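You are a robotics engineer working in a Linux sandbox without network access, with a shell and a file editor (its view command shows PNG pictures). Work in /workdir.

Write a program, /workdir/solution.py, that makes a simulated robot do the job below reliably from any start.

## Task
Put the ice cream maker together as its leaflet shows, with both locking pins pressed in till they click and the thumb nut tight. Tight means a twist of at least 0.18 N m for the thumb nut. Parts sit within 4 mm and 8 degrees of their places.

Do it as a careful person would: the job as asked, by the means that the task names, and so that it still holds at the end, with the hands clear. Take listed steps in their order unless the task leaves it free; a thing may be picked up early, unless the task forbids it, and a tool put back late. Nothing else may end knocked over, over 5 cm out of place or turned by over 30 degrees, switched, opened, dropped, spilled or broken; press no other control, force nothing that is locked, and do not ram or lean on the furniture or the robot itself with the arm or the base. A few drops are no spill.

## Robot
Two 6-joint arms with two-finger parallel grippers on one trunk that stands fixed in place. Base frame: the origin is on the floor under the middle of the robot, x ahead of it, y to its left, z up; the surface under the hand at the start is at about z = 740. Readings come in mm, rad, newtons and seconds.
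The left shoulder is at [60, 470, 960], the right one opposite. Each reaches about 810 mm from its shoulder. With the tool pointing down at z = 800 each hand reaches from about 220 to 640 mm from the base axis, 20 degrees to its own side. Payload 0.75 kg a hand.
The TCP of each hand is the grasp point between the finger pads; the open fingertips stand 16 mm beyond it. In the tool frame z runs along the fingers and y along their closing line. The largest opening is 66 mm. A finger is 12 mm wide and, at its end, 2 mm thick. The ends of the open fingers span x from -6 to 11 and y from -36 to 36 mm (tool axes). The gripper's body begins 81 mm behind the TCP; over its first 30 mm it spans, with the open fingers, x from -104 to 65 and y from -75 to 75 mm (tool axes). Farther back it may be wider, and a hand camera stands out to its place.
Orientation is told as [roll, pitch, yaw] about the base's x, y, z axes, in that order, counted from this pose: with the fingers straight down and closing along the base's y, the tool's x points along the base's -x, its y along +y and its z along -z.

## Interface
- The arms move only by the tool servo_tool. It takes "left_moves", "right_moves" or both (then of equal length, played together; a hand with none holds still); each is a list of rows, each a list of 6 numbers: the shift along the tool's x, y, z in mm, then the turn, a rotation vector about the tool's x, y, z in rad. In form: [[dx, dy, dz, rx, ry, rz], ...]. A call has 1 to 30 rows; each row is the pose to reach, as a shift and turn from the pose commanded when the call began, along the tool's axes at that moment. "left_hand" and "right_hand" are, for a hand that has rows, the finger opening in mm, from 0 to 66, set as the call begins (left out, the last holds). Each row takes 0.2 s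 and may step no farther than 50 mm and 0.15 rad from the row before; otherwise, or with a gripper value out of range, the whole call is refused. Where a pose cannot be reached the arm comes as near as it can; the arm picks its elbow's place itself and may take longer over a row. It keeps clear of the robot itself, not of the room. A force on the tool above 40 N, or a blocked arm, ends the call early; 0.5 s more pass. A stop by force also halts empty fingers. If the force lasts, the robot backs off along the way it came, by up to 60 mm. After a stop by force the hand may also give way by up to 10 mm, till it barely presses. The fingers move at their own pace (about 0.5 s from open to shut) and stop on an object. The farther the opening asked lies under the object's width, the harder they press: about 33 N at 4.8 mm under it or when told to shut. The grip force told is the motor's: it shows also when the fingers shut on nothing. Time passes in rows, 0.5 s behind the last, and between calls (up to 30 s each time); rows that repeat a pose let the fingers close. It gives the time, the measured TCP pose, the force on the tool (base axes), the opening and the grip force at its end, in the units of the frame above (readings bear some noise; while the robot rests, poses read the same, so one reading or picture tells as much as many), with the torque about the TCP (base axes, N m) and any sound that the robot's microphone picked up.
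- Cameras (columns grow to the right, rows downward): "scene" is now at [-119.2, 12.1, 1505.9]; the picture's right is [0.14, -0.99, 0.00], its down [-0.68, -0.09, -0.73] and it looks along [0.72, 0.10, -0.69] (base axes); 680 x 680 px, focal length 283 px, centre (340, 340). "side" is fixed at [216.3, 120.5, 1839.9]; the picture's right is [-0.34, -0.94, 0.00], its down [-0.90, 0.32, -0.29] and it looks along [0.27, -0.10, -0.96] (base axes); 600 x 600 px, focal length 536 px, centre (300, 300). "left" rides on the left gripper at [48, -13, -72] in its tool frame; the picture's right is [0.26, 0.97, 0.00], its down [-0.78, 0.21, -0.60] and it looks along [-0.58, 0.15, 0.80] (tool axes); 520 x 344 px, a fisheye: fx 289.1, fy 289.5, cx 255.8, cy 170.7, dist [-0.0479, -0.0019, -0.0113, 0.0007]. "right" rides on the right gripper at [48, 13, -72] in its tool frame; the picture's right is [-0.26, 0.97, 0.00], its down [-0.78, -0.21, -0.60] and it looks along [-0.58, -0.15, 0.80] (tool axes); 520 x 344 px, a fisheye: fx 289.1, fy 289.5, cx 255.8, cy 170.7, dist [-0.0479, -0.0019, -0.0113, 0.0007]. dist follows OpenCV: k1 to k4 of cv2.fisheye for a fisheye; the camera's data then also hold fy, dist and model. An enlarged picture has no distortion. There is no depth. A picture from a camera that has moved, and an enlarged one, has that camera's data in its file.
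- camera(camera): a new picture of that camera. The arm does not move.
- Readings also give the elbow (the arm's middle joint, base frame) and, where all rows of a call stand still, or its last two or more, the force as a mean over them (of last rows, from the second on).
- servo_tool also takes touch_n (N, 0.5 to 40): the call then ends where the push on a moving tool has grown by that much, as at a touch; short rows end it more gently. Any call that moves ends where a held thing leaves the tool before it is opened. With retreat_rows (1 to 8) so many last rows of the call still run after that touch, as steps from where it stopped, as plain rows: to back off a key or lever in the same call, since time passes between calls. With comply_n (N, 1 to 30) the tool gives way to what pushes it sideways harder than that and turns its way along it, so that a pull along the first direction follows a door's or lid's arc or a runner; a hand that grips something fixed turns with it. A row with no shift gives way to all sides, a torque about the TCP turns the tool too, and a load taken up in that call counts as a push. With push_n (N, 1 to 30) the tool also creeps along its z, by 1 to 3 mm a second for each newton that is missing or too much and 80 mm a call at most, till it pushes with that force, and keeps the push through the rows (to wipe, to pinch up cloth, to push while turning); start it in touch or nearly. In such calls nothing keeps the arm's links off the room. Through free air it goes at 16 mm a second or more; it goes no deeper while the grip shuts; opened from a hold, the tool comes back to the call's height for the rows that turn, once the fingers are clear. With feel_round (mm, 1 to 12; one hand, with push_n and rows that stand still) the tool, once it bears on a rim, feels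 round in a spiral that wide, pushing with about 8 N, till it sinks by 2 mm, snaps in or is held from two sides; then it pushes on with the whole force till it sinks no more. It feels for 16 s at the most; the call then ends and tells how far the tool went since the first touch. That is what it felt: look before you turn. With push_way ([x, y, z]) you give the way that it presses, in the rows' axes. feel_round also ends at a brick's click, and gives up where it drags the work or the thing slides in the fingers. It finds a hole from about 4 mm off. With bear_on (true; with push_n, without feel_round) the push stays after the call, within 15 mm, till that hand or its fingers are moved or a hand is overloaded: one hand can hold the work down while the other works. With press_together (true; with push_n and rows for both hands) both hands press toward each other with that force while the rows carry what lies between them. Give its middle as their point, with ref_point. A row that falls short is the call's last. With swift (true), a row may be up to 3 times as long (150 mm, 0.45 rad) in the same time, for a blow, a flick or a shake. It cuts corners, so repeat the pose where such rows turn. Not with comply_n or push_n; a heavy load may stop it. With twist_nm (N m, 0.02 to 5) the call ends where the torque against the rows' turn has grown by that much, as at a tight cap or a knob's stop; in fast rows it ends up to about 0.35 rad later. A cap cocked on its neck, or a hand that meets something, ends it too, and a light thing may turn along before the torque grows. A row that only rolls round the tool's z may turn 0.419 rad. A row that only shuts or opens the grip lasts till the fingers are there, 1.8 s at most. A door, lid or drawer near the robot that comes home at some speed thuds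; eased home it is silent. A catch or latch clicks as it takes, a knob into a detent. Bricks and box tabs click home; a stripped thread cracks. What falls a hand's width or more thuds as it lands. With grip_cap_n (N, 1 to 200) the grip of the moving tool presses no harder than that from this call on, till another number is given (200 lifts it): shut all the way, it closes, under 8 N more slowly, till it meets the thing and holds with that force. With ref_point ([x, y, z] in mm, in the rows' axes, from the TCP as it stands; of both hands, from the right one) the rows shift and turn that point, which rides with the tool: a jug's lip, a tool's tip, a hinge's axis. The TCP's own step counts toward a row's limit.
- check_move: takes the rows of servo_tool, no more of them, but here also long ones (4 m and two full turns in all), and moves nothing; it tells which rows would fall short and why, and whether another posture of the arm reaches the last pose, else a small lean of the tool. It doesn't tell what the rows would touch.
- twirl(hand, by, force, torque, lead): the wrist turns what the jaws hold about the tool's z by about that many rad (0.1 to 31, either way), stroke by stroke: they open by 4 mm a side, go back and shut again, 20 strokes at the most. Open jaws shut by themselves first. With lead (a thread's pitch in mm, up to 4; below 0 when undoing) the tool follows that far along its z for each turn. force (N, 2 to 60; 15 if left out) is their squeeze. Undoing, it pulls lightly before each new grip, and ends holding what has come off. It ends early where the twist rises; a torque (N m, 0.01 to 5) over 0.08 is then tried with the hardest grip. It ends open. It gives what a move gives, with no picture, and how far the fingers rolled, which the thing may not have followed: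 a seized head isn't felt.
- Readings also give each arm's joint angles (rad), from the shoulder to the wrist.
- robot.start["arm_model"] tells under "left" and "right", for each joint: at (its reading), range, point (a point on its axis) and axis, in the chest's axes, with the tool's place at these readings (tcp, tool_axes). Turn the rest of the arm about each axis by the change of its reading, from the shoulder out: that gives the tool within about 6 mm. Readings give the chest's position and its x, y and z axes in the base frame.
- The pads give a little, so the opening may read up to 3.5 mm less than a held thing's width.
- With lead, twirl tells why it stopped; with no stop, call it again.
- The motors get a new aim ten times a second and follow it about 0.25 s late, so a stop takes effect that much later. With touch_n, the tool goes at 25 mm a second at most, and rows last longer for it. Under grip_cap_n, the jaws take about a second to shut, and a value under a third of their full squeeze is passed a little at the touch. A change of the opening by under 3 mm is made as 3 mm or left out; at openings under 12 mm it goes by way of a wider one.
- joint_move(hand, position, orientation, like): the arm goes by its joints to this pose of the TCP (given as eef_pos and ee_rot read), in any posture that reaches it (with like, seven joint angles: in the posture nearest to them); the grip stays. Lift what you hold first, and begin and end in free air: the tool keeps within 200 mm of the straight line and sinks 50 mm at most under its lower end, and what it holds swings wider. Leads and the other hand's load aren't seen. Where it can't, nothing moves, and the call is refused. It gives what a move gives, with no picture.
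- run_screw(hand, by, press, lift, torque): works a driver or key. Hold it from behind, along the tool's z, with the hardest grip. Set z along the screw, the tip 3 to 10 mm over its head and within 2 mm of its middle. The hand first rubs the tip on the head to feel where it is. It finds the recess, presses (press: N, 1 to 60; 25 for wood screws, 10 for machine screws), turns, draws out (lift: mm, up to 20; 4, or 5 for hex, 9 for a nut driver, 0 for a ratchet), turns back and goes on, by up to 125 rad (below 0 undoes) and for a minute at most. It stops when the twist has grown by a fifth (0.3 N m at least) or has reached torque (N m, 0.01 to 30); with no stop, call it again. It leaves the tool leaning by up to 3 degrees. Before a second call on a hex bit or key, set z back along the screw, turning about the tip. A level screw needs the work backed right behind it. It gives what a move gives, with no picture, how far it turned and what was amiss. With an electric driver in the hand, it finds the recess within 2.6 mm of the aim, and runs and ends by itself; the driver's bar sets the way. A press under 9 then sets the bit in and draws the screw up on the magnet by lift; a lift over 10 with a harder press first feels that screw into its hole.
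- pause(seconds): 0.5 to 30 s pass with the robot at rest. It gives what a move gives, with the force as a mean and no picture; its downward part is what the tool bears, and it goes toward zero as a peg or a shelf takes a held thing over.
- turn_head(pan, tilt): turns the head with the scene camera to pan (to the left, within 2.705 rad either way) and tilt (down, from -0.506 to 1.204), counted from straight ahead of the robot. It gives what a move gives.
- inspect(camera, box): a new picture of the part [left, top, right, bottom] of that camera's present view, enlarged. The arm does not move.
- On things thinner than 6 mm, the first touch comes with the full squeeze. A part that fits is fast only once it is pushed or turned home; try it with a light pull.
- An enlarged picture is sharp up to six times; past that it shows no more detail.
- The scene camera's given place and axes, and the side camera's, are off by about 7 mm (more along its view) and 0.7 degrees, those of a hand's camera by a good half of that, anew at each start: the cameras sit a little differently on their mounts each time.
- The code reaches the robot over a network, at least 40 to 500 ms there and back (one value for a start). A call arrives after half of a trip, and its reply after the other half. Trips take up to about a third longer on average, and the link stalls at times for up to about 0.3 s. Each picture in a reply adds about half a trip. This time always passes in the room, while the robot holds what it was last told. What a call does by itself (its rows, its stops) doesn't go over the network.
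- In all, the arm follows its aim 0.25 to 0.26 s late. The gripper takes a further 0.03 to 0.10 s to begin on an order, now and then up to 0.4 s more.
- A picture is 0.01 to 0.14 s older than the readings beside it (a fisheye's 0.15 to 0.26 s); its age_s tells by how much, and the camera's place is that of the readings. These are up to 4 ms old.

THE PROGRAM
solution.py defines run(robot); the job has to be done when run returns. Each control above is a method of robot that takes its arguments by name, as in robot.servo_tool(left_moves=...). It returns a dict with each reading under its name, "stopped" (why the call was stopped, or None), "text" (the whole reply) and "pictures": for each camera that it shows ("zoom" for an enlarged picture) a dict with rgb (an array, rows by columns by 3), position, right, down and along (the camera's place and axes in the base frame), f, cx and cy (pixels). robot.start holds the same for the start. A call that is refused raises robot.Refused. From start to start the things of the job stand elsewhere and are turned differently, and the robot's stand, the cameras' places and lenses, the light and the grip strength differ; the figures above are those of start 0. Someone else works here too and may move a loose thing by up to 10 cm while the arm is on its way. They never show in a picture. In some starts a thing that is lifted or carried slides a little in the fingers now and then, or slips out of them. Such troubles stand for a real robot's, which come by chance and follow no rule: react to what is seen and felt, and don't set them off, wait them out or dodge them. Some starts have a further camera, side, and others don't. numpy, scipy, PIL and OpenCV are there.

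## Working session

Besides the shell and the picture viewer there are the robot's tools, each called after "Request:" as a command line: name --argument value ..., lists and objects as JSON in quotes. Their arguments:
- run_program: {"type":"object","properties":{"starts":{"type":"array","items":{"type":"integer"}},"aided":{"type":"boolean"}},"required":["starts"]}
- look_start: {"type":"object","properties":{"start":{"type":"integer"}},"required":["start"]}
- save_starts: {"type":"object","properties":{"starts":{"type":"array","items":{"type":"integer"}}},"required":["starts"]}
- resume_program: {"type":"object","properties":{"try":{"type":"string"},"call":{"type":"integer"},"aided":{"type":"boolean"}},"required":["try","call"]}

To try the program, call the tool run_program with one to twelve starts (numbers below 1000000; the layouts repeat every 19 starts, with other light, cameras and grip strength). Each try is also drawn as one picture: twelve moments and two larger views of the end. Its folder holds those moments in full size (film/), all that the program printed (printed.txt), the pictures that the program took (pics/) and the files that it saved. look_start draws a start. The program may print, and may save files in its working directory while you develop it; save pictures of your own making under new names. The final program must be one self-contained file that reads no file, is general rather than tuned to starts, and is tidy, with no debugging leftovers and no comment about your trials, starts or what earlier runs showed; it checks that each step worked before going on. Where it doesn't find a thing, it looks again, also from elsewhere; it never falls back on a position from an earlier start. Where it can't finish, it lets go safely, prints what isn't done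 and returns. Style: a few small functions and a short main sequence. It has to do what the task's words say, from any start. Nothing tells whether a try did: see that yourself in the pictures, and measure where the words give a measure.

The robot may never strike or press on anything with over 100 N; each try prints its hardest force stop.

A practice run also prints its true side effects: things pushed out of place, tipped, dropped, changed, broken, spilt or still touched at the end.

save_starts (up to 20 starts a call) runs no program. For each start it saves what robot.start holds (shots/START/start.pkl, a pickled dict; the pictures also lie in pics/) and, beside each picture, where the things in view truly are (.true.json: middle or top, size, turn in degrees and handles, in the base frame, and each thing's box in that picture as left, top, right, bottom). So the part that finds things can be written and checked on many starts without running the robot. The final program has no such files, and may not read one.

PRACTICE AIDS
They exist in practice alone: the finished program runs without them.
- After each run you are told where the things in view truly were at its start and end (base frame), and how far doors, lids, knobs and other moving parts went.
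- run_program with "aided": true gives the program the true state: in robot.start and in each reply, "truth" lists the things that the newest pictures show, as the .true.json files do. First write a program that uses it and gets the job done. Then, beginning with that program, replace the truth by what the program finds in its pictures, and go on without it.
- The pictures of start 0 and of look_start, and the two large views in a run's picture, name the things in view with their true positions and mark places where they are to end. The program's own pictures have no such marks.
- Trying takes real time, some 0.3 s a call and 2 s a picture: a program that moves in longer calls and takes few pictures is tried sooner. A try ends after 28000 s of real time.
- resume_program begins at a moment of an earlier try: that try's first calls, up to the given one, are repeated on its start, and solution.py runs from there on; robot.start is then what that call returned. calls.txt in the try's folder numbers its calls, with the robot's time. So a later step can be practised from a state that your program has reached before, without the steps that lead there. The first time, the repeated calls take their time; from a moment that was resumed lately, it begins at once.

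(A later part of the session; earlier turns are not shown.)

View /tmp/a.png

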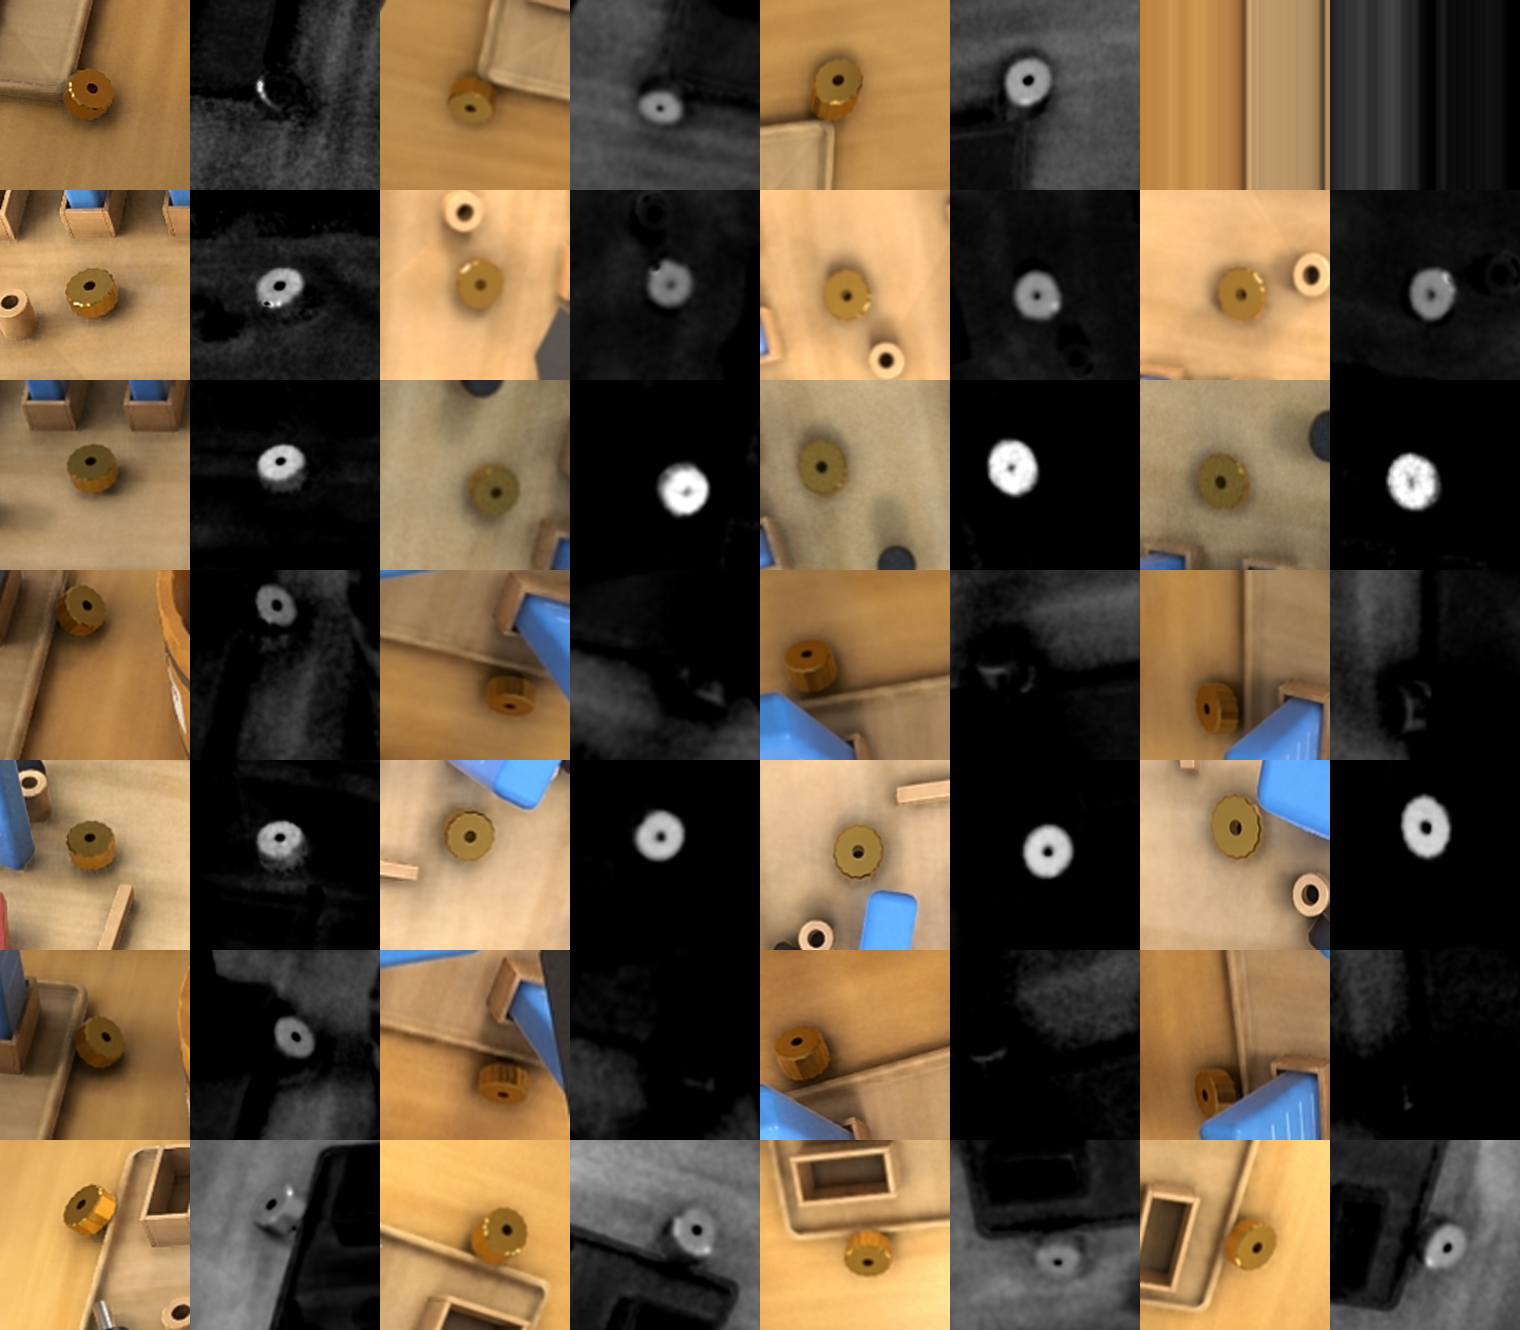

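```bash
cd /workdir && ls && wc -l src/*.py tools/*.py && cat src/a_geometry.py src/b_shapes.py src/c_pictures.py
```

```text
__pycache__
ba5.pkl
e1.py
e2.py
e3.py
old
pics
runs
shots
sol.py
solution.py
src
start0
t1.py
t2.py
t3.py
t4.py
t5.py
t6.py
t7.py
t8.py
t9.py
tools
    94 src/a_geometry.py
   193 src/b_shapes.py
   164 src/c_pictures.py
    83 src/d_belief.py
   217 src/e_arm.py
   294 src/f_bench.py
   225 src/g_steps.py
   350 src/h_job.py
    84 tools/ba.py
    64 tools/base.py
     5 tools/build.py
    17 tools/dbg.py
   115 tools/dev.py
    20 tools/dims.py
   108 tools/eng.py
    17 tools/kin.py
    53 tools/models.py
    15 tools/mont.py
    38 tools/replay.py
    51 tools/stock.py
  2207 total
"""Puts the ice cream maker together.

Parts are found by fitting their shapes to the edges in enlarged pictures. One Kalman filter holds
the poses of all parts and the errors of the arms and cameras. Lengths are in mm, angles in rad,
poses are 4 x 4 matrices, and a small change of pose is a shift followed by a rotation vector.
"""
import contextlib
import itertools

import cv2
import numpy as np
from numpy.linalg import inv, norm
from scipy.spatial.transform import Rotation

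X, Y, Z = range(3)
DEG = np.pi / 180
EYE = np.eye(4)
TABLE = 740
rng = np.random.default_rng(1)


class Trouble(Exception):
    """A step did not work."""


# ---------------------------------------------------------------- geometry

def exp(change):
    change = np.asarray(change, float)
    pose = np.tile(EYE, change.shape[:-1] + (1, 1))
    turns = Rotation.from_rotvec(change[..., 3:].reshape(-1, 3))
    pose[..., :3, :3] = turns.as_matrix().reshape(change.shape[:-1] + (3, 3))
    pose[..., :3, 3] = change[..., :3]
    return pose


def log(pose):
    return np.r_[pose[:3, 3], Rotation.from_matrix(pose[:3, :3]).as_rotvec()]


def shift(x=0, y=0, z=0):
    pose = EYE.copy()
    pose[:3, 3] = x, y, z
    return pose


def turn(axis, angle):
    pose = np.tile(EYE, np.shape(angle) + (1, 1))
    i, j = (axis + 1) % 3, (axis + 2) % 3
    pose[..., i, i] = pose[..., j, j] = np.cos(angle)
    pose[..., j, i], pose[..., i, j] = np.sin(angle), -np.sin(angle)
    return pose


def along(pose, vectors):
    return vectors @ np.swapaxes(pose[..., :3, :3], -1, -2)


def at(pose, points):
    points = np.asarray(points, float)
    return along(pose, points) + (pose[..., None, :3, 3] if points.ndim > 1 else pose[..., :3, 3])


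def unit(vectors):
    return vectors / (norm(vectors, axis=-1, keepdims=True) + 1e-12)


def adjoint(pose):
    """Takes a small change from a pose's own axes to those it is given in."""
    R = pose[:3, :3]
    return np.block([[R, np.cross(pose[:3, 3], R.T).T], [0 * R, R]])


def spread(mm, degrees):
    return np.r_[np.broadcast_to(mm, 3), np.broadcast_to(degrees, 3) * DEG]


def circle(count):
    return np.arange(count) * 2 * np.pi / count


def around(point, radius):
    return np.asarray(point) + radius * np.r_[np.eye(3), -np.eye(3)]


def heading_of(pose):
    return np.arctan2(pose[Y, X], pose[X, X])


def apart(pose, other):
    """The distance between poses, seen from above."""
    return norm((pose - other)[..., :2, 3], axis=-1)


# ---------------------------------------------------------------- shapes

EDGE_STEP = 0.7
CUBE = np.array(list(itertools.product((0, 1), repeat=3)))


def edge(points, tangents, face_a, face_b, radius=0):
    """Rows of point, tangent, the normals of the two faces that meet there, and rounding radius."""
    columns = np.broadcast_arrays(points, tangents, face_a, face_b)
    return np.c_[np.hstack(columns), np.full(len(points), radius)]


def straight_edge(start, end, *faces):
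    count = int(norm(end - start) / EDGE_STEP) + 1
    return edge(np.linspace(start, end, count + 2)[1:-1], unit(end - start), *faces)


def ring(radius, z, count, centre=(0, 0)):
    angles = circle(count)
    return np.c_[radius * np.cos(angles), radius * np.sin(angles), np.full(count, z)] + [*centre, 0]


class Solid:
    """The space behind some planes, and within an upright cylinder if given, less a hole."""

    def __init__(self, planes, skin, edges, disc=None, rounding=0):
        self.planes, self.skin, self.edges = np.array(planes, float), skin, edges
        self.disc, self.rounding, self.hole = disc, rounding, None

    def distance(self, points):
        gap = (points @ self.planes[:, :3].T - self.planes[:, 3]).max(-1)
        if self.disc:
            gap = np.maximum(gap, norm(points[..., :2] - self.disc[:2], axis=-1) - self.disc[2])
        return np.maximum(gap, -self.hole.distance(points)) if self.hole else gap

    def span(self, eye, rays, grow):
        rate = rays @ self.planes[:, :3].T + 1e-12
        cut = (self.planes[:, 3] + grow - self.planes[:, :3] @ eye) / rate
        enter, leave = np.where(rate < 0, cut, 0).max(1), np.where(rate > 0, cut, 1).min(1)
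        if self.disc:
            off, length = eye[:2] - self.disc[:2], (rays[:, :2] ** 2).sum(1) + 1e-12
            middle = -rays[:, :2] @ off / length
            half = np.sqrt(np.maximum(middle ** 2 - (off @ off - (self.disc[2] + grow) ** 2) / length, 0))
            enter, leave = np.maximum(enter, middle - half), np.minimum(leave, middle + half)
        return np.maximum(enter, 0), np.minimum(leave, 1)

    def hides(self, eye, points):
        enter, leave = self.span(eye, points - eye, -0.2 - 0.42 * self.rounding)
        if not self.hole:
            return enter < leave
        hole_enter, hole_leave = self.hole.span(eye, points - eye, 0.2)
        return (enter < leave) & ((hole_enter > enter) | (hole_leave < leave))


def hexahedron(corners, lines="btv", rounding=0, grain=10):
    """A solid from 8 corners in CUBE's order; lines picks its bottom, top and vertical edges."""
    corners, planes, edges = np.array(corners, float), {}, []
    for axis, side in itertools.product(range(3), (0, 1)):
        face = corners[CUBE[:, axis] == side]
        normal = unit(np.cross(face[3] - face[0], face[2] - face[1]))
        normal *= np.sign(normal @ (face.mean(0) - corners.mean(0)))
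        planes[axis, side] = np.r_[normal, (face @ normal).max() + rounding]
    for (i, a), (j, b) in itertools.combinations(planes, 2):
        if i != j and ("bt"[b] if j == Z else "v") in lines:
            ends = corners[(CUBE[:, i] == a) & (CUBE[:, j] == b)]
            edges.append(straight_edge(*ends, planes[i, a][:3], planes[j, b][:3], rounding))
    steps = [np.linspace(0, 1, 2 + int(norm(corners[k] - corners[0]) / grain)) for k in (4, 2, 1)]
    lattice = np.array([p for p in itertools.product(*steps) if min(p) == 0 or max(p) == 1])
    skin = np.where(CUBE, lattice[:, None], 1 - lattice[:, None]).prod(2) @ corners
    skin += rounding * np.sign(skin - corners.mean(0)) * ((lattice == 0) | (lattice == 1))
    return Solid(list(planes.values()), skin, edges, rounding=rounding)


def block(low, high, pose=EYE, lines="btv", rounding=0, grain=10):
    corners = np.where(CUBE, np.subtract(high, rounding), np.add(low, rounding))
    return hexahedron(at(pose, corners), lines, rounding, grain)


def tube(radius, bottom, top, centre=(0, 0), lines="btv"):
    """An upright cylinder; "s" in lines is a smooth top edge, which shows only as an outline."""
    edges, up = [], np.eye(3)[Z]
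    out = ring(1, 0, int(2 * np.pi * radius / EDGE_STEP))
    for key, z, face, rounding in (("b", bottom, -up, 0), ("t", top, up, 0), ("s", top, up, 0.01)):
        if key in lines:
            edges.append(edge(radius * out + [*centre, z], np.cross(up, out), out, face, rounding))
    for side in ring(1, 0, 4) if "v" in lines else ():
        edges.append(straight_edge(np.r_[centre, bottom], np.r_[centre, top], side, np.cross(up, side), radius))
    levels = np.linspace(bottom, top, 2 + int((top - bottom) / 15))
    skin = np.vstack([ring(radius, z, 8 + int(radius / 2), centre) for z in levels])
    return Solid([[0, 0, -1, -bottom], [0, 0, 1, top]], skin, edges, (*centre, radius))


def hollow(solid, hole):
    """Cuts an upright hole through a solid."""
    solid.hole, solid.edges = hole, solid.edges + hole.edges
    hole.planes[abs(hole.planes[:, Z]) > 0.9, 3] += 1000
    return solid


def pipe(radius, bore, bottom, top, centre=(0, 0), lines="btv"):
    return hollow(tube(radius, bottom, top, centre, lines), tube(bore, bottom, top, centre, "t"))


def well(x, y, wall, bottom, top, pose=EYE, lines="t"):
    return hollow(block([-x - wall, -y - wall, bottom], [x + wall, y + wall, top], pose, lines),
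                  block([-x, -y, bottom], [x, y, top], pose, "t"))


class Shape:
    """Some solids, and spots within them that show a colour."""

    def __init__(self, solids, colour=None, spots=()):
        self.solids, self.colour, self.spots = solids, colour, np.array(spots, float)
        self.skin = np.vstack([solid.skin for solid in solids])
        self.edges = np.vstack([np.zeros((0, 13))] + [rows for solid in solids for rows in solid.edges])
        self.rank = np.arange(len(self.edges)) * 0.618034 % 1
        self.low, self.high = self.skin.min(0), self.skin.max(0)
        self.middle, self.radius = (self.low + self.high) / 2, norm(self.high - self.low) / 2

    def distance(self, points):
        return np.min([solid.distance(points) for solid in self.solids], 0)

    def hides(self, eye, points):
        hidden = np.zeros(len(points), bool)
        near = norm(np.cross(unit(points - eye), self.middle - eye), axis=1) < self.radius
        if near.any():
            hidden[near] = np.any([solid.hides(eye, points[near]) for solid in self.solids], 0)
        return hidden


FLOOR, SEAT, HOLE_X, TRAY_FLOOR = 14, 148.3, 100, 6
ENDS = turn(Z, circle(2))
POCKETS = turn(Z, circle(4) + np.pi / 4) @ shift(56) @ turn(Z, np.pi / 2)

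TUB = Shape(
    [pipe(88.6, 81.8, 0, 125.5, lines="t"), pipe(40.4, 38.8, FLOOR, 43.5, lines="t"),
     hollow(tube(89.2, 96, 106.5, lines="bt"), tube(85, 0, 1, lines=""))]
    + [well(24.2, 11.3, 3.1, FLOOR, 85.2, pocket) for pocket in POCKETS]
    + [hollow(block([86.9, -23.1, 102], [112.5, 23.1, SEAT], end), tube(4.6, 0, SEAT, at(end, [HOLE_X, 0, 0])[:2], "t"))
       for end in ENDS]
    + [hexahedron(at(end, [[(86.9, 112.5)[i], side * (inner[k], 23.1)[j], levels[k]] for i, j, k in CUBE]), lines)
       for end in ENDS for side in (-1, 1)
       for inner, levels, lines in (((18.2, 18.2), (SEAT, 153), "v"), ((18.2, 21), (153, 156), "tv"))],
    "red", [[x, y, 140] for x in (-100, 100) for y in (-13, 13)])
PACK = Shape([block([-23, -10, 0], [23, 10, 125], rounding=4.8)],
             "blue", [[x, 0, z] for x in (-17, 17) for z in (10, 45, 80, 115)])
CAN = Shape([pipe(36, 33.65, 0, 114.6)], "grey", ring(22, 114, 6))
DASHER = Shape(
    [tube(5.95, 0, 149.4, lines="tv"), block([-3.9, -3.9, 149.4], [3.9, 3.9, 159.4], lines="tv"),
     tube(2.6, 159.4, 171, lines="tv"), block([-1.9, -24, 41], [1.9, 24, 55])]
    + [block([x, -1.9, 14], [x + 9, 1.9, 84.5], lines="v") for x in (-32, 23)]
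    + [block([-32, -1.9, z], [32, 1.9, z + height], turn(Z, yaw))
       for z, height in ((0, 14), (84.5, 12)) for yaw in (0, np.pi / 2)],
    "grey", [*ring(25, 91, 4), [-27, 0, 60], [27, 0, 60]])
LID = Shape([pipe(38.2, 7, 5.5, 8.6, lines="bt"), pipe(15, 7, 8.6, 22), pipe(33, 7, 0, 5.5, lines="")],
            "grey", ring(28, 8, 6))
BAR = Shape(
    [hollow(block([a, -17.4, 0], [b, 17.4, 11.7], lines=""), tube(radius, 0, 11.7, (x, 0), "t"))
     for a, b, x, radius in ((-111.8, -30, -HOLE_X, 4.8), (-30, 30, 0, 6.3), (30, 111.8, HOLE_X, 4.8))]
    + [hollow(block([-111.8, -17.4, 0], [111.8, 17.4, 11.7]), block([-110, -16, 0], [110, 16, 1], lines="")),
       pipe(16.9, 6.3, 11.7, 18)],
    "red", [[x, y, 8] for x in (-85, -45, 45, 85) for y in (-10, 10)])
PIN = Shape([tube(3, 0, 1, lines="b"), tube(4, 1, 26.1, lines="bv"), tube(10.4, 26.1, 39, lines="bsv"),
             tube(7.7, 39, 42, lines="t")], "black", ring(5, 34, 4))
CRANK = Shape(
    [hollow(block([-10.4, -9.7, 0], [68.3, 9.7, 11.6]), block([-4.3, -4.3, 0], [4.3, 4.3, 11.6], lines="t")),
     tube(11.2, 16, 52, (57.4, 0), "v"), tube(8, 52, 58, (57.4, 0), "t")],
    "red", [[x, 0, 8] for x in (10, 22, 34)])
NUT = Shape([pipe(13.4, 3.4, 8, 17), pipe(8, 3.4, 0, 8, lines="")], "brass", ring(8, 15, 5))
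TRAY = [well(126, 126, 4, 0, 11), block([-126, -126, 0], [126, 126, TRAY_FLOOR], lines="", grain=130)]
PACK_TRAY = Shape(
    TRAY + [well(24.2, 11.2, 3, 6, 30.8, shift(84.5, y), "tv") for y in (-90, -30, 30, 90)]
    + [pipe(9.8, 4.5, 6, 29.7, (-5.5, y), "tv") for y in (0, 70)]
    + [block([-115.5, y - 3.8, 6], [-55.5, y + 3.8, 15.6], lines="t") for y in (-70, 70)])
CAN_TRAY = Shape(TRAY + [pipe(38.5, 33.2, 6, 25, (65.3, -59.7), "tv")])


def taper(levels, side, lines, grain):
    """A stretch of finger between two cross-sections, each z, x from, x to, y from, y to."""
    corners = [[levels[k][1 + i], side * levels[k][3 + j], levels[k][0]] for i, j, k in CUBE]
    return hexahedron(corners, lines, grain=grain)


TIP, KNUCKLE, ROOT = (16, -0.7, 9.1, 0, 2), (-30, -17.9, 18.4, 4.85, 22), (-56, -28, 31, 7.6, 29)
FINGERS = [Shape([taper((KNUCKLE, TIP), side, "tv", 6), taper((ROOT, KNUCKLE), side, "", 14),
                  taper(((-75, -21, 21, 0, 29), ROOT), side, "", 20)]) for side in (-1, 1)]
PALM = Shape([block([-35, -75, -100], [20, 75, -75], lines="", grain=14),
              block([-104, -25, -135], [-35, 25, -88], lines="", grain=16),
              block([20, -35, -100], [65, 35, -78], lines="", grain=16),
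              block([38, -24, -82], [60, 24, -64], lines="", grain=24), tube(42, -235, -100, lines="")])
FOREARM = Shape([block([-35, -35, -300], [35, 35, 0], lines="", grain=36)])


# ---------------------------------------------------------------- pictures

DIRECTIONS = 12


def ramp(value, start, end):
    return np.clip((value - start) / (end - start), 0, 1)


def colour_maps(rgb):
    r, g, b = np.moveaxis(cv2.GaussianBlur(rgb.astype(np.float32) + 5, (0, 0), 1), 2, 0)
    return {"blue": ramp(b / r, 1.2, 1.6),
            "red": ramp(g / r, 0.66, 0.54) * ramp(b / g, 0.6, 0.8),
            "grey": ramp(b / r, 0.68, 0.82) * ramp(b / r, 1.6, 1.35),
            "black": ramp(r, 110, 80) * ramp(b / r, 0.6, 0.8) * ramp(g / r, 1.45, 1.25),
            "brass": ramp((g - b) / (abs(r - b) + 3), 0.5, 0.68) * ramp(b / r, 0.62, 0.45) * ramp(g / r, 1.15, 1.05)}


def edge_distances(image):
    """For each direction, how far each pixel is from an edge that faces that way."""
    dx, dy = (cv2.Sobel(image, cv2.CV_32F, *order) / 8 for order in ((1, 0), (0, 1)))
    facing = np.arctan2(2 * (dx * dy).sum(2), (dx * dx - dy * dy).sum(2)) / 2
    strength = 1000 * np.sqrt((dx * dx + dy * dy).sum(2))
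    edges = cv2.Canny(*[(strength * f(facing)).astype(np.int16) for f in (np.cos, np.sin)], 130, 260, L2gradient=True)
    others = [(edges == 0) | (np.cos(2 * facing - angle) < np.cos(32 * DEG)) for angle in circle(DIRECTIONS)]
    return np.array([cv2.distanceTransform(other.astype(np.uint8), cv2.DIST_L2, 3) for other in others])


def given_pose(picture):
    pose = shift(*picture["position"])
    axes = np.transpose([picture["right"], picture["down"], picture["along"]])
    pose[:3, :3] = Rotation.from_matrix(axes).as_matrix()
    return pose


def outline(edges, poses):
    """Edge points and tangents as a camera sees them at these poses, and which face the camera."""
    point, tangent, face_a, face_b, radius = np.split(edges, [3, 6, 9, 12], 1)
    eye = inv(poses)[..., :3, 3]
    front_a, front_b = (eye @ face.T > (point * face).sum(1) for face in (face_a, face_b))
    rounded = radius[:, 0] > 0
    out = np.cross(tangent[rounded], eye[..., None, :] - point[rounded])
    near = np.minimum(radius[rounded] / norm(out, axis=-1, keepdims=True), 1)
    out, toward = unit(out), unit(np.cross(out, tangent[rounded]))
    out *= np.sign((out * (face_a + face_b)[rounded]).sum(-1, keepdims=True))
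    points = at(poses, point)
    points[..., rounded, :] += along(poses, (out * np.sqrt(1 - near ** 2) + toward * near) * radius[rounded])
    return points, along(poses, tangent), np.where(rounded, front_a != front_b, front_a | front_b)


def climb(score, poses, steps, rounds=6):
    """The best pose that a random search finds, from these poses on; steps draws changes."""
    for k in range(rounds):
        best = poses[np.argsort(-score(poses, 0.7 ** k))[:max(4, len(poses) // 30)]]
        changes = exp(steps(20 * len(best)) * 0.75 ** k)
        poses = np.concatenate([best, np.repeat(best, 20, 0) @ changes])
    scores = score(poses, 0.7 ** rounds)
    return poses[scores.argmax()], scores.max()


class View:
    """An enlarged picture. Points and poses in its methods are in the camera's own axes."""

    def __init__(self, picture, camera):
        self.camera, self.rgb = camera, picture["rgb"]
        self.focus, self.centre = picture["f"], np.array([picture["cx"], picture["cy"]]) - 0.5
        self.size = np.array(self.rgb.shape[1::-1])
        self.image = cv2.GaussianBlur(np.sqrt(self.rgb.astype(np.float32) + 4), (0, 0), 1)
        self.distances, self.blockers = edge_distances(self.image), []

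    @property
    def pose(self):
        return self.camera.pose

    def pixels(self, points):
        """Where points show, and whether that is within the picture."""
        pixels = points[..., :2] / np.maximum(points[..., 2:], 1) * self.focus + self.centre
        clipped = np.clip(pixels, 3, self.size - 4)
        return clipped, (clipped == pixels).all(-1) & (points[..., Z] > 15)

    def directions(self, points, tangents):
        depth = np.maximum(points[..., 2:], 1)
        return (tangents[..., :2] - points[..., :2] / depth * tangents[..., 2:]) * self.focus / depth

    def hidden(self, points, blockers):
        hidden = np.zeros(len(points), bool)
        for shape, pose in blockers:
            hidden |= shape.hides(inv(pose)[:3, 3], at(inv(pose), points))
        return hidden

    def visible_edges(self, shape, pose, blockers, most):
        """Edge rows that show, about 5 pixels apart or else thinned to the given number."""
        points, tangents, shown = outline(shape.edges, pose)
        crowding = shape.rank / (norm(self.directions(points, tangents), axis=1) * EDGE_STEP / 5 + 1e-9)
        rows = np.flatnonzero(shown & (crowding < 1) & self.pixels(points)[1])
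        rows = rows[np.argsort(crowding[rows])][:4 * most]
        points = points[rows]
        hidden = self.hidden(points, [(shape, pose)]) | self.hidden(points - 3 * unit(points), blockers)
        return shape.edges[rows[~hidden][:most]]

    def agreement(self, edges, poses, blur):
        """How well each edge point lies on an edge of the picture, whether it shows, and where."""
        points, tangents, shown = outline(edges, poses)
        pixels, inside = self.pixels(points)
        way = self.directions(points, tangents)
        facing = np.rint(np.arctan2(way[..., 0], -way[..., 1]) * DIRECTIONS / np.pi).astype(int) % DIRECTIONS
        column, row = np.moveaxis(np.rint(pixels).astype(int), -1, 0)
        return 1 / (1 + (self.distances[facing, row, column] / blur) ** 2), shown & inside, points

    def nearest_edges(self, pixels, normals, reach):
        """The offset along each normal to the likeliest edge, and a weight for it."""
        offsets = np.arange(-2 * np.ceil(reach) - 2, 2 * np.ceil(reach) + 3)
        profile = 0
        for side in (-2, 0, 2):
            grid = (pixels + side * normals[:, ::-1] * [-1, 1])[:, None] + offsets[:, None] * normals[:, None]
            profile += cv2.remap(self.image, grid.astype(np.float32), None, cv2.INTER_LINEAR, None, cv2.BORDER_REPLICATE)
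        slope, offsets = norm(profile[:, 2:] - profile[:, :-2], axis=2) / 6, offsets[2:-2]
        before, here, after = slope[:, :-2], slope[:, 1:-1], slope[:, 2:]
        weights = ((here >= before) & (here > after)) * here ** 2 / (here ** 2 + 0.2 ** 2)
        best = np.arange(len(pixels)), np.argmax(weights * np.exp(-0.5 * (offsets / reach) ** 2), 1)
        bend = np.minimum((before - 2 * here + after)[best], -1e-6)
        return offsets[best[1]] + np.clip(0.5 * (before - after)[best] / bend, -0.5, 0.5), weights[best]

    def search(self, edges, pose, cover):
        """The pose, likely under this covariance, at which the edges agree best with the picture."""
        def draw(count):
            return rng.multivariate_normal(np.zeros(6), cover, count, method="eigh", check_valid="ignore")

        def score(poses, scale):
            agree, shown, _ = self.agreement(edges, poses, max(1.5, blur * scale))
            changes = inv(pose) @ poses
            changes = np.c_[changes[:, :3, 3], Rotation.from_matrix(changes[:, :3, :3]).as_rotvec()]
            return (agree * shown).mean(1) - 0.006 * (changes @ sureness * changes).sum(1)

        sureness = inv(cover)
        scatter = self.pixels(at(pose @ exp(draw(30)), edges[:, :3]))[0].std(0).mean()
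        blur, count = np.clip(scatter / 3, 1.5, 8), int(np.clip(300 * scatter, 300, 4000))
        return climb(score, pose @ exp(1.3 * draw(count)), lambda n: 0.4 * draw(n))[0]

    def fit(self, shape, expected, cover, blockers):
        """A shape's pose near the expected one: pose, information matrix and vector, and quality.

        The quality is the share of its edge points that lie on edges; None if too few would show.
        """
        edges = self.visible_edges(shape, expected, blockers, 120)
        if len(edges) < 20:
            return expected, None, None, None
        pose = self.search(edges, expected, cover)
        for reach in (3, 2, 1.5, 1.5, 1.2):
            edges = self.visible_edges(shape, pose, blockers, 400) if reach >= 2 else edges
            if len(edges) < 15:
                return expected, None, None, 0
            points, tangents, _ = outline(edges, pose)
            normals = unit(self.directions(points, tangents))[:, ::-1] * [-1, 1]
            offsets, found = self.nearest_edges(self.pixels(points)[0], normals, reach)
            pull = np.c_[normals, -(normals * points[:, :2]).sum(1) / points[:, Z]] * self.focus / points[:, 2:]
            slopes = np.c_[pull, np.cross(points, pull)] @ adjoint(pose)
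            weights = found / (1 + (offsets / reach) ** 2) ** 2 / (0.6 + len(edges) / 150)
            matrix, vector, last = slopes.T * weights @ slopes, slopes.T @ (weights * offsets), pose
            pose = pose @ exp(np.linalg.solve(matrix + inv(cover), vector + inv(cover) @ log(inv(pose) @ expected)))
        tolerance = max(1.2, 0.3 * self.focus / norm(pose[:3, 3]))
        return last, matrix, vector, np.mean((found > 0.25) & (abs(offsets) < tolerance))
```

```bash
cd /workdir && cat src/d_belief.py src/e_arm.py
```

```text
# ---------------------------------------------------------------- what is known

class Belief:
    """The joint covariance of all estimates."""

    def __init__(self):
        self.cover, self.estimates = np.zeros((0, 0)), []

    def enrol(self, estimate, deviations):
        old = len(self.cover)
        self.cover = np.pad(self.cover, (0, len(deviations)))
        self.cover[old:, old:] = np.diag(np.square(deviations))
        self.estimates.append(estimate)
        return slice(old, len(self.cover))

    def relation(self, body, camera):
        """A body's pose in another's axes, and how it changes with the estimates."""
        return inv(camera.pose) @ body.pose, adjoint(inv(body.pose)) @ (body.slopes() - camera.slopes())

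    def update(self, body, camera, seen, matrix, vector):
        """Takes in a measured pose of a body, given with its information matrix and vector."""
        centred = adjoint(shift(*body.shape.middle))
        model_error = centred @ np.diag(spread(0.1, 0.1) ** 2) @ centred.T
        matrix, vector = (np.linalg.solve(np.eye(6) + matrix @ model_error, x) for x in (matrix, vector))
        done = np.zeros(len(self.cover))
        for _ in range(3):
            expected, slopes = self.relation(body, camera)
            gain = self.cover @ slopes.T @ inv(np.eye(6) + matrix @ slopes @ self.cover @ slopes.T)
            step = gain @ (vector + matrix @ (slopes @ done - log(inv(seen) @ expected))) - done
            for estimate in self.estimates:
                estimate.correct(step[estimate.slot])
            done += step
        self.cover -= gain @ matrix @ slopes @ self.cover
        self.cover = (self.cover + self.cover.T) / 2


class Body:
    """A part, hand or camera, with an uncertain pose on its parent (None is the room)."""

    def __init__(self, belief, name, shape=None, parent=None, local=EYE, deviations=np.zeros(6)):
        self.belief, self.name, self.shape, self.parent, self.local = belief, name, shape, parent, local
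        self.slot = belief.enrol(self, deviations)

    @property
    def pose(self):
        return self.parent.pose @ self.local if self.parent else self.local

    def slopes(self):
        """How the pose changes with the estimates, in the room's axes."""
        slopes = self.parent.slopes() if self.parent else np.zeros((6, len(self.belief.cover)))
        slopes[:, self.slot] += adjoint(self.pose)
        return slopes

    def correct(self, change):
        self.local = self.local @ exp(change)

    def doubt(self, deviations, about=None):
        """The covariance of an unseen move that is given along the axes of the pose `about`."""
        mapping = np.eye(6) if about is None else adjoint(inv(self.pose) @ about)
        return mapping * np.square(deviations) @ mapping.T

    def loosen(self, deviations, about=None):
        self.belief.cover[self.slot, self.slot] += self.doubt(deviations, about)

    def fade(self, share):
        self.belief.cover[self.slot] *= share
        self.belief.cover[:, self.slot] *= share

    def put(self, pose, parent, deviations, about=None):
        """Starts afresh at this pose."""
        self.parent, self.local = parent, inv(parent.pose) @ pose if parent else pose
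        self.fade(0)
        self.loosen(deviations, about)

    def attach(self, parent):
        """From now on it moves with this parent."""
        pose, slopes = self.pose, self.slopes() - (parent.slopes() if parent else 0)
        mapping = np.eye(len(self.belief.cover))
        mapping[self.slot] = adjoint(inv(pose)) @ slopes
        self.belief.cover = mapping @ self.belief.cover @ mapping.T
        self.parent, self.local = parent, inv(parent.pose) @ pose if parent else pose


# ---------------------------------------------------------------- arms

UPPER, LOWER, WRIST, BEND = 305.85, 300, 199.8, 0.19596
LOWEST = np.array([-2.2, -1.7, 0.5, -2.3, 0.3, -2.95])
HIGHEST = np.array([2.2, 1.2, 2.8, 2.3, 2.1, 2.95])
DOWN = turn(Y, np.pi)
ROLL = np.eye(6)[5]
SAG = np.array([0, 0.02, 0.3, 0, 0, 0]) * DEG
LAGS = np.array([[-0.19, -0.2, -0.26, -0.2, -0.3, -0.2], [0.19, 1.8, 0.75, 0.3, 0.58, 0.33]]) * DEG
STIFFNESS = 1000 * np.array([300, 280, 550, 300, 400, 50])


def orientation(angles):
    return exp(np.r_[0, 0, 0, Rotation.from_euler("xyz", angles).as_rotvec()]) @ DOWN


def strain(joints):
    """A cost for joint angles near their limits, and a prohibitive one beyond them."""
    room = np.minimum(joints - LOWEST, HIGHEST - joints)
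    return (np.exp(-np.maximum(room, 0) / [0.1, 0.1, 0.25, 0.3, 0.2, 0.1]) + 100 * (room < 0)).sum(-1)


def line(start, end, step):
    """Poses on the straight way to the end, at most this far apart."""
    change = log(inv(start) @ end)
    count = int(max(norm(change[:3]), 250 * norm(change[3:])) / step) + 1
    return start @ exp(np.outer(np.arange(1, count + 1) / count, change))


class Arm:
    """One arm: its kinematics with the estimated errors of its joints, and its moves."""

    def __init__(self, robot, belief, name):
        self.robot, self.belief, self.name = robot, belief, name
        self.side = 1 if name == "left" else -1
        self.shoulder = shift(60, 470 * self.side, 960)
        self.errors = np.r_[np.zeros(6), SAG]
        self.slot = belief.enrol(self, np.array([1, 1, 1.5, 2, 2, 2.5, 0, 0.05, 0.1, 0.3, 0.3, 0]) * DEG)
        self.hand = Body(belief, name, PALM, self)
        self.fingers = [Body(belief, "finger", shape, self.hand) for shape in FINGERS]
        self.joints, self.lags = np.zeros(6), LAGS.copy()
        self.load, self.unloaded_lags = None, None
        self.read(robot.start)
        self.command = self.joints
        self.mount = inv(self.chain(self.joints)[-1]) @ given_pose(robot.start["pictures"][name])
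        self.camera = Body(belief, name, None, self.hand, self.mount, spread(3.5, 0.35))

    def chain(self, joints):
        """The poses of the six joints and of the tool."""
        base, lift, elbow, twist, wrist, roll = np.moveaxis(joints, -1, 0)
        poses = [self.shoulder @ turn(Z, base)]
        for step in (turn(Y, lift + BEND), shift(z=UPPER) @ turn(Y, elbow - BEND), shift(z=LOWER) @ turn(Z, twist),
                     turn(Y, wrist), turn(Z, roll), shift(z=WRIST)):
            poses.append(poses[-1] @ step)
        return np.array(poses)

    def solve(self, poses):
        """The joint angles for tool poses; those out of reach get a stretched elbow."""
        wrist = at(inv(self.shoulder) @ poses, [0, 0, -WRIST])
        x, y, z = np.moveaxis(wrist, -1, 0)
        elbow = np.arccos(np.clip((x * x + y * y + z * z - UPPER ** 2 - LOWER ** 2) / (2 * UPPER * LOWER), -1, 1))
        lift = np.arctan2(np.hypot(x, y), z) - np.arctan2(LOWER * np.sin(elbow), UPPER + LOWER * np.cos(elbow))
        base = np.arctan2(y, x)
        rest = turn(Y, -lift - elbow) @ turn(Z, -base) @ poses
        return np.stack([base, lift - BEND, elbow + BEND, np.arctan2(rest[..., Y, Z], rest[..., X, Z]),
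                         np.arccos(np.clip(rest[..., Z, Z], -1, 1)), np.arctan2(rest[..., Z, Y], -rest[..., Z, X])], -1)

    def axes(self, joints):
        """For each joint, the small change of the tool's pose that turning it makes."""
        poses = self.chain(joints)[:6]
        axes = poses[range(6), :3, [Z, Y, Y, Z, Y, Z]]
        return np.c_[np.cross(poses[:, :3, 3], axes), axes].T

    def torques(self, joints):
        """Roughly what the arm's weight puts on each joint, in N m."""
        poses, axes = self.chain(joints), self.axes(joints)
        masses = ((2, 0.8, poses[2, :3, 3]), (3, 0.6, poses[3, :3, 3]), (6, 0.65, at(poses[6], [0, 0, -105])))
        return sum(-0.00981 * kg * (np.arange(6) < carriers) * (axes[Z] + np.cross(axes[3:].T, place)[:, Z])
                   for carriers, kg, place in masses)

    def error(self, joints):
        return self.errors[:6] + self.errors[6:] * self.torques(joints)

    @property
    def pose(self):
        return self.chain(self.joints + self.error(self.joints))[-1]

    def slopes(self):
        slopes, axes = np.zeros((6, len(self.belief.cover))), self.axes(self.joints + self.error(self.joints))
        slopes[:, self.slot] = np.c_[axes, axes * self.torques(self.joints)]
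        return slopes

    def correct(self, change):
        self.errors = self.errors + change

    def read(self, reply):
        """Takes in the readings after a move. What the joints' errors leave unexplained changes with it."""
        joints = self.solve(shift(*reply[self.name + "_eef_pos"]) @ orientation(reply[self.name + "_ee_rot"]))
        share = np.exp(-norm(joints - self.joints) / 0.6 - 0.03)
        self.hand.local = exp(share * log(self.hand.local))
        self.hand.fade(share)
        self.hand.loosen(spread(0.7, 0.15) * np.sqrt(1 - share ** 2))
        self.joints, self.opening = joints, reply[self.name + "_gripper_width"]
        for side, finger in zip((-1, 1), self.fingers):
            finger.put(self.hand.pose @ shift(y=side * self.opening / 2), self.hand, spread(0.25, 0.1))

    def blockers(self):
        return [(body.shape, body.pose) for body in [self.hand] + self.fingers] + [(FOREARM, self.chain(self.joints)[3])]

    def subdivide(self, path, mm, rad):
        """The path of joint angles, filled in so that no step of the tool is over these."""
        tools, finer = self.chain(path)[-1], [path[0]]
        for start, end, step in zip(path, path[1:], inv(tools[:-1]) @ tools[1:]):
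            count = int(max(norm(step[:3, 3]) / mm, norm(log(step)[3:]) / rad, abs(end - start).max() / 0.2)) + 1
            finer.extend(np.linspace(start, end, count + 1)[1:])
        return path if len(finer) == len(path) else self.subdivide(np.array(finer), 1.1 * mm, 1.1 * rad)

    def call(self, control, **arguments):
        try:
            reply = getattr(self.robot, control)(**arguments)
        except self.robot.Refused as refusal:
            raise Trouble(f"the {self.name} arm refused: {refusal}")
        self.read(reply)
        return reply

    def play(self, rows, command, **options):
        """Plays rows of the tool that end at these joint angles."""
        reply = self.call("servo_tool", **{self.name + "_moves": rows.tolist()}, **options)
        self.command = self.joints if reply["stopped"] else command
        if reply["stopped"]:
            raise Trouble(f"the {self.name} arm stopped: {reply['stopped']}")
        return reply

    def send(self, commands, opening=None):
        """Commands these joint angles in turn."""
        commands = self.subdivide(np.vstack([self.command, commands]), 40, 0.12)[1:]
        options = {} if opening is None else {self.name + "_hand": float(opening)}
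        while len(commands):
            rows = np.array([log(pose) for pose in inv(self.chain(self.command)[-1]) @ self.chain(commands[:30])[-1]])
            count = 1 + np.argmax(np.r_[norm(np.diff(rows[:, 3:], axis=0), axis=1), 1] > 0.149)
            reply, commands = self.play(rows[:count], commands[count - 1], **options), commands[count:]
        return reply

    def move(self, path, opening=None, learn=0.6):
        """Takes the joints along a path. Each is commanded ahead by the lag that friction gives it,
        and left slack at the end. In free air, a share of what they miss by is learnt as lag."""
        slack, half = self.lags.mean(0), (self.lags[0] - self.lags[1]) / 2
        reached, way, commands = self.joints, np.zeros(6), []
        for joints in path:
            moves = abs(joints - reached) > 0.03 * DEG
            way = np.where(moves, np.sign(joints - reached), way)
            if not commands and len(path) > 1:
                commands.append(reached - slack - way * half)
            reached = np.where(moves, joints, reached)
            commands.append(reached - slack - way * half)
        reply = self.send(commands + commands[-1:] * 2 + [reached - slack], opening)
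        if self.load and self.opening < 1:
            raise Trouble(f"the {self.load.name} has slipped out")
        shares = np.where([way > 0, way < 0], 1, 0.6) * abs(way)
        self.lags += learn * shares * np.clip(self.joints - reached, -2 * DEG, 2 * DEG)
        return reply

    def joints_for(self, pose):
        """The readings at which the hand truly has this pose."""
        joints = self.solve(pose @ inv(self.hand.local))
        return joints - self.error(joints)

    def go(self, pose, step=12, opening=None, learn=0.4):
        return self.move([self.joints_for(each) for each in line(self.hand.pose, pose, step)], opening, learn)

    def home_in(self, pose):
        """Goes to a pose again and again till the hand is near enough."""
        for limit in (1.8, 1.6, 1.8, 2.2, 2.6, 3.5):
            if norm((self.hand.pose - pose)[:3, 3]) < limit:
                return
            self.go(pose, 7, learn=0.5)
        raise Trouble(f"the {self.name} hand does not get to its place")

    def grip(self, opening):
        return self.send([self.command] * 3, opening)

    def roll(self, angle):
        """Turns the last joint alone to this angle. Gives the twist against it at the end, in N m."""
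        calls = 1 + int(abs(angle - self.command[5]) / 2.8)
        by = (angle - self.command[5]) / calls
        shares = np.r_[np.linspace(0, 1, 2 + int(abs(by) / 0.3))[1:], 1, 1]
        for _ in range(calls):
            reply = self.play(np.outer(shares, by * ROLL), self.command + by * ROLL)
        return -self.chain(self.joints)[-1][:3, Z] @ reply[self.name + "_ft_torque"]

    def press(self, end, tip):
        """Presses ever harder with a point of the hand, straight down towards the end pose, till something
        snaps in. Each joint is commanded beyond by what it gives way, so that nothing pushes sideways."""
        trim = np.zeros(6)
        for force in range(6, 64, 3):
            point = at(self.hand.pose, tip)
            aim = self.joints_for(shift(z=point[Z] - at(end, tip)[Z]) @ end)
            axes = self.axes(aim)
            gives = -force * (axes[Z] + np.cross(axes[3:].T, point)[:, Z]) / STIFFNESS
            trim += 0.5 * (aim - self.joints) * (force > 6)
            if "snap" in str(self.send([aim - self.lags.mean(0) + gives + trim] * 4).get("heard")):
                return True
        return False

    def rest_pose(self):
        return shift(300, 560 * self.side, 1080) @ DOWN

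    def parked(self):
        return norm((self.hand.pose - self.rest_pose())[:3, 3]) < 50

    def reset(self):
        """Goes to rest by the joints, which also makes the commanded pose known."""
        pose = self.rest_pose()
        self.call("joint_move", hand=self.name, position=pose[:3, 3].tolist(), orientation=[0, 0, 0])
        self.command, self.lags = self.solve(pose), LAGS.copy()
```

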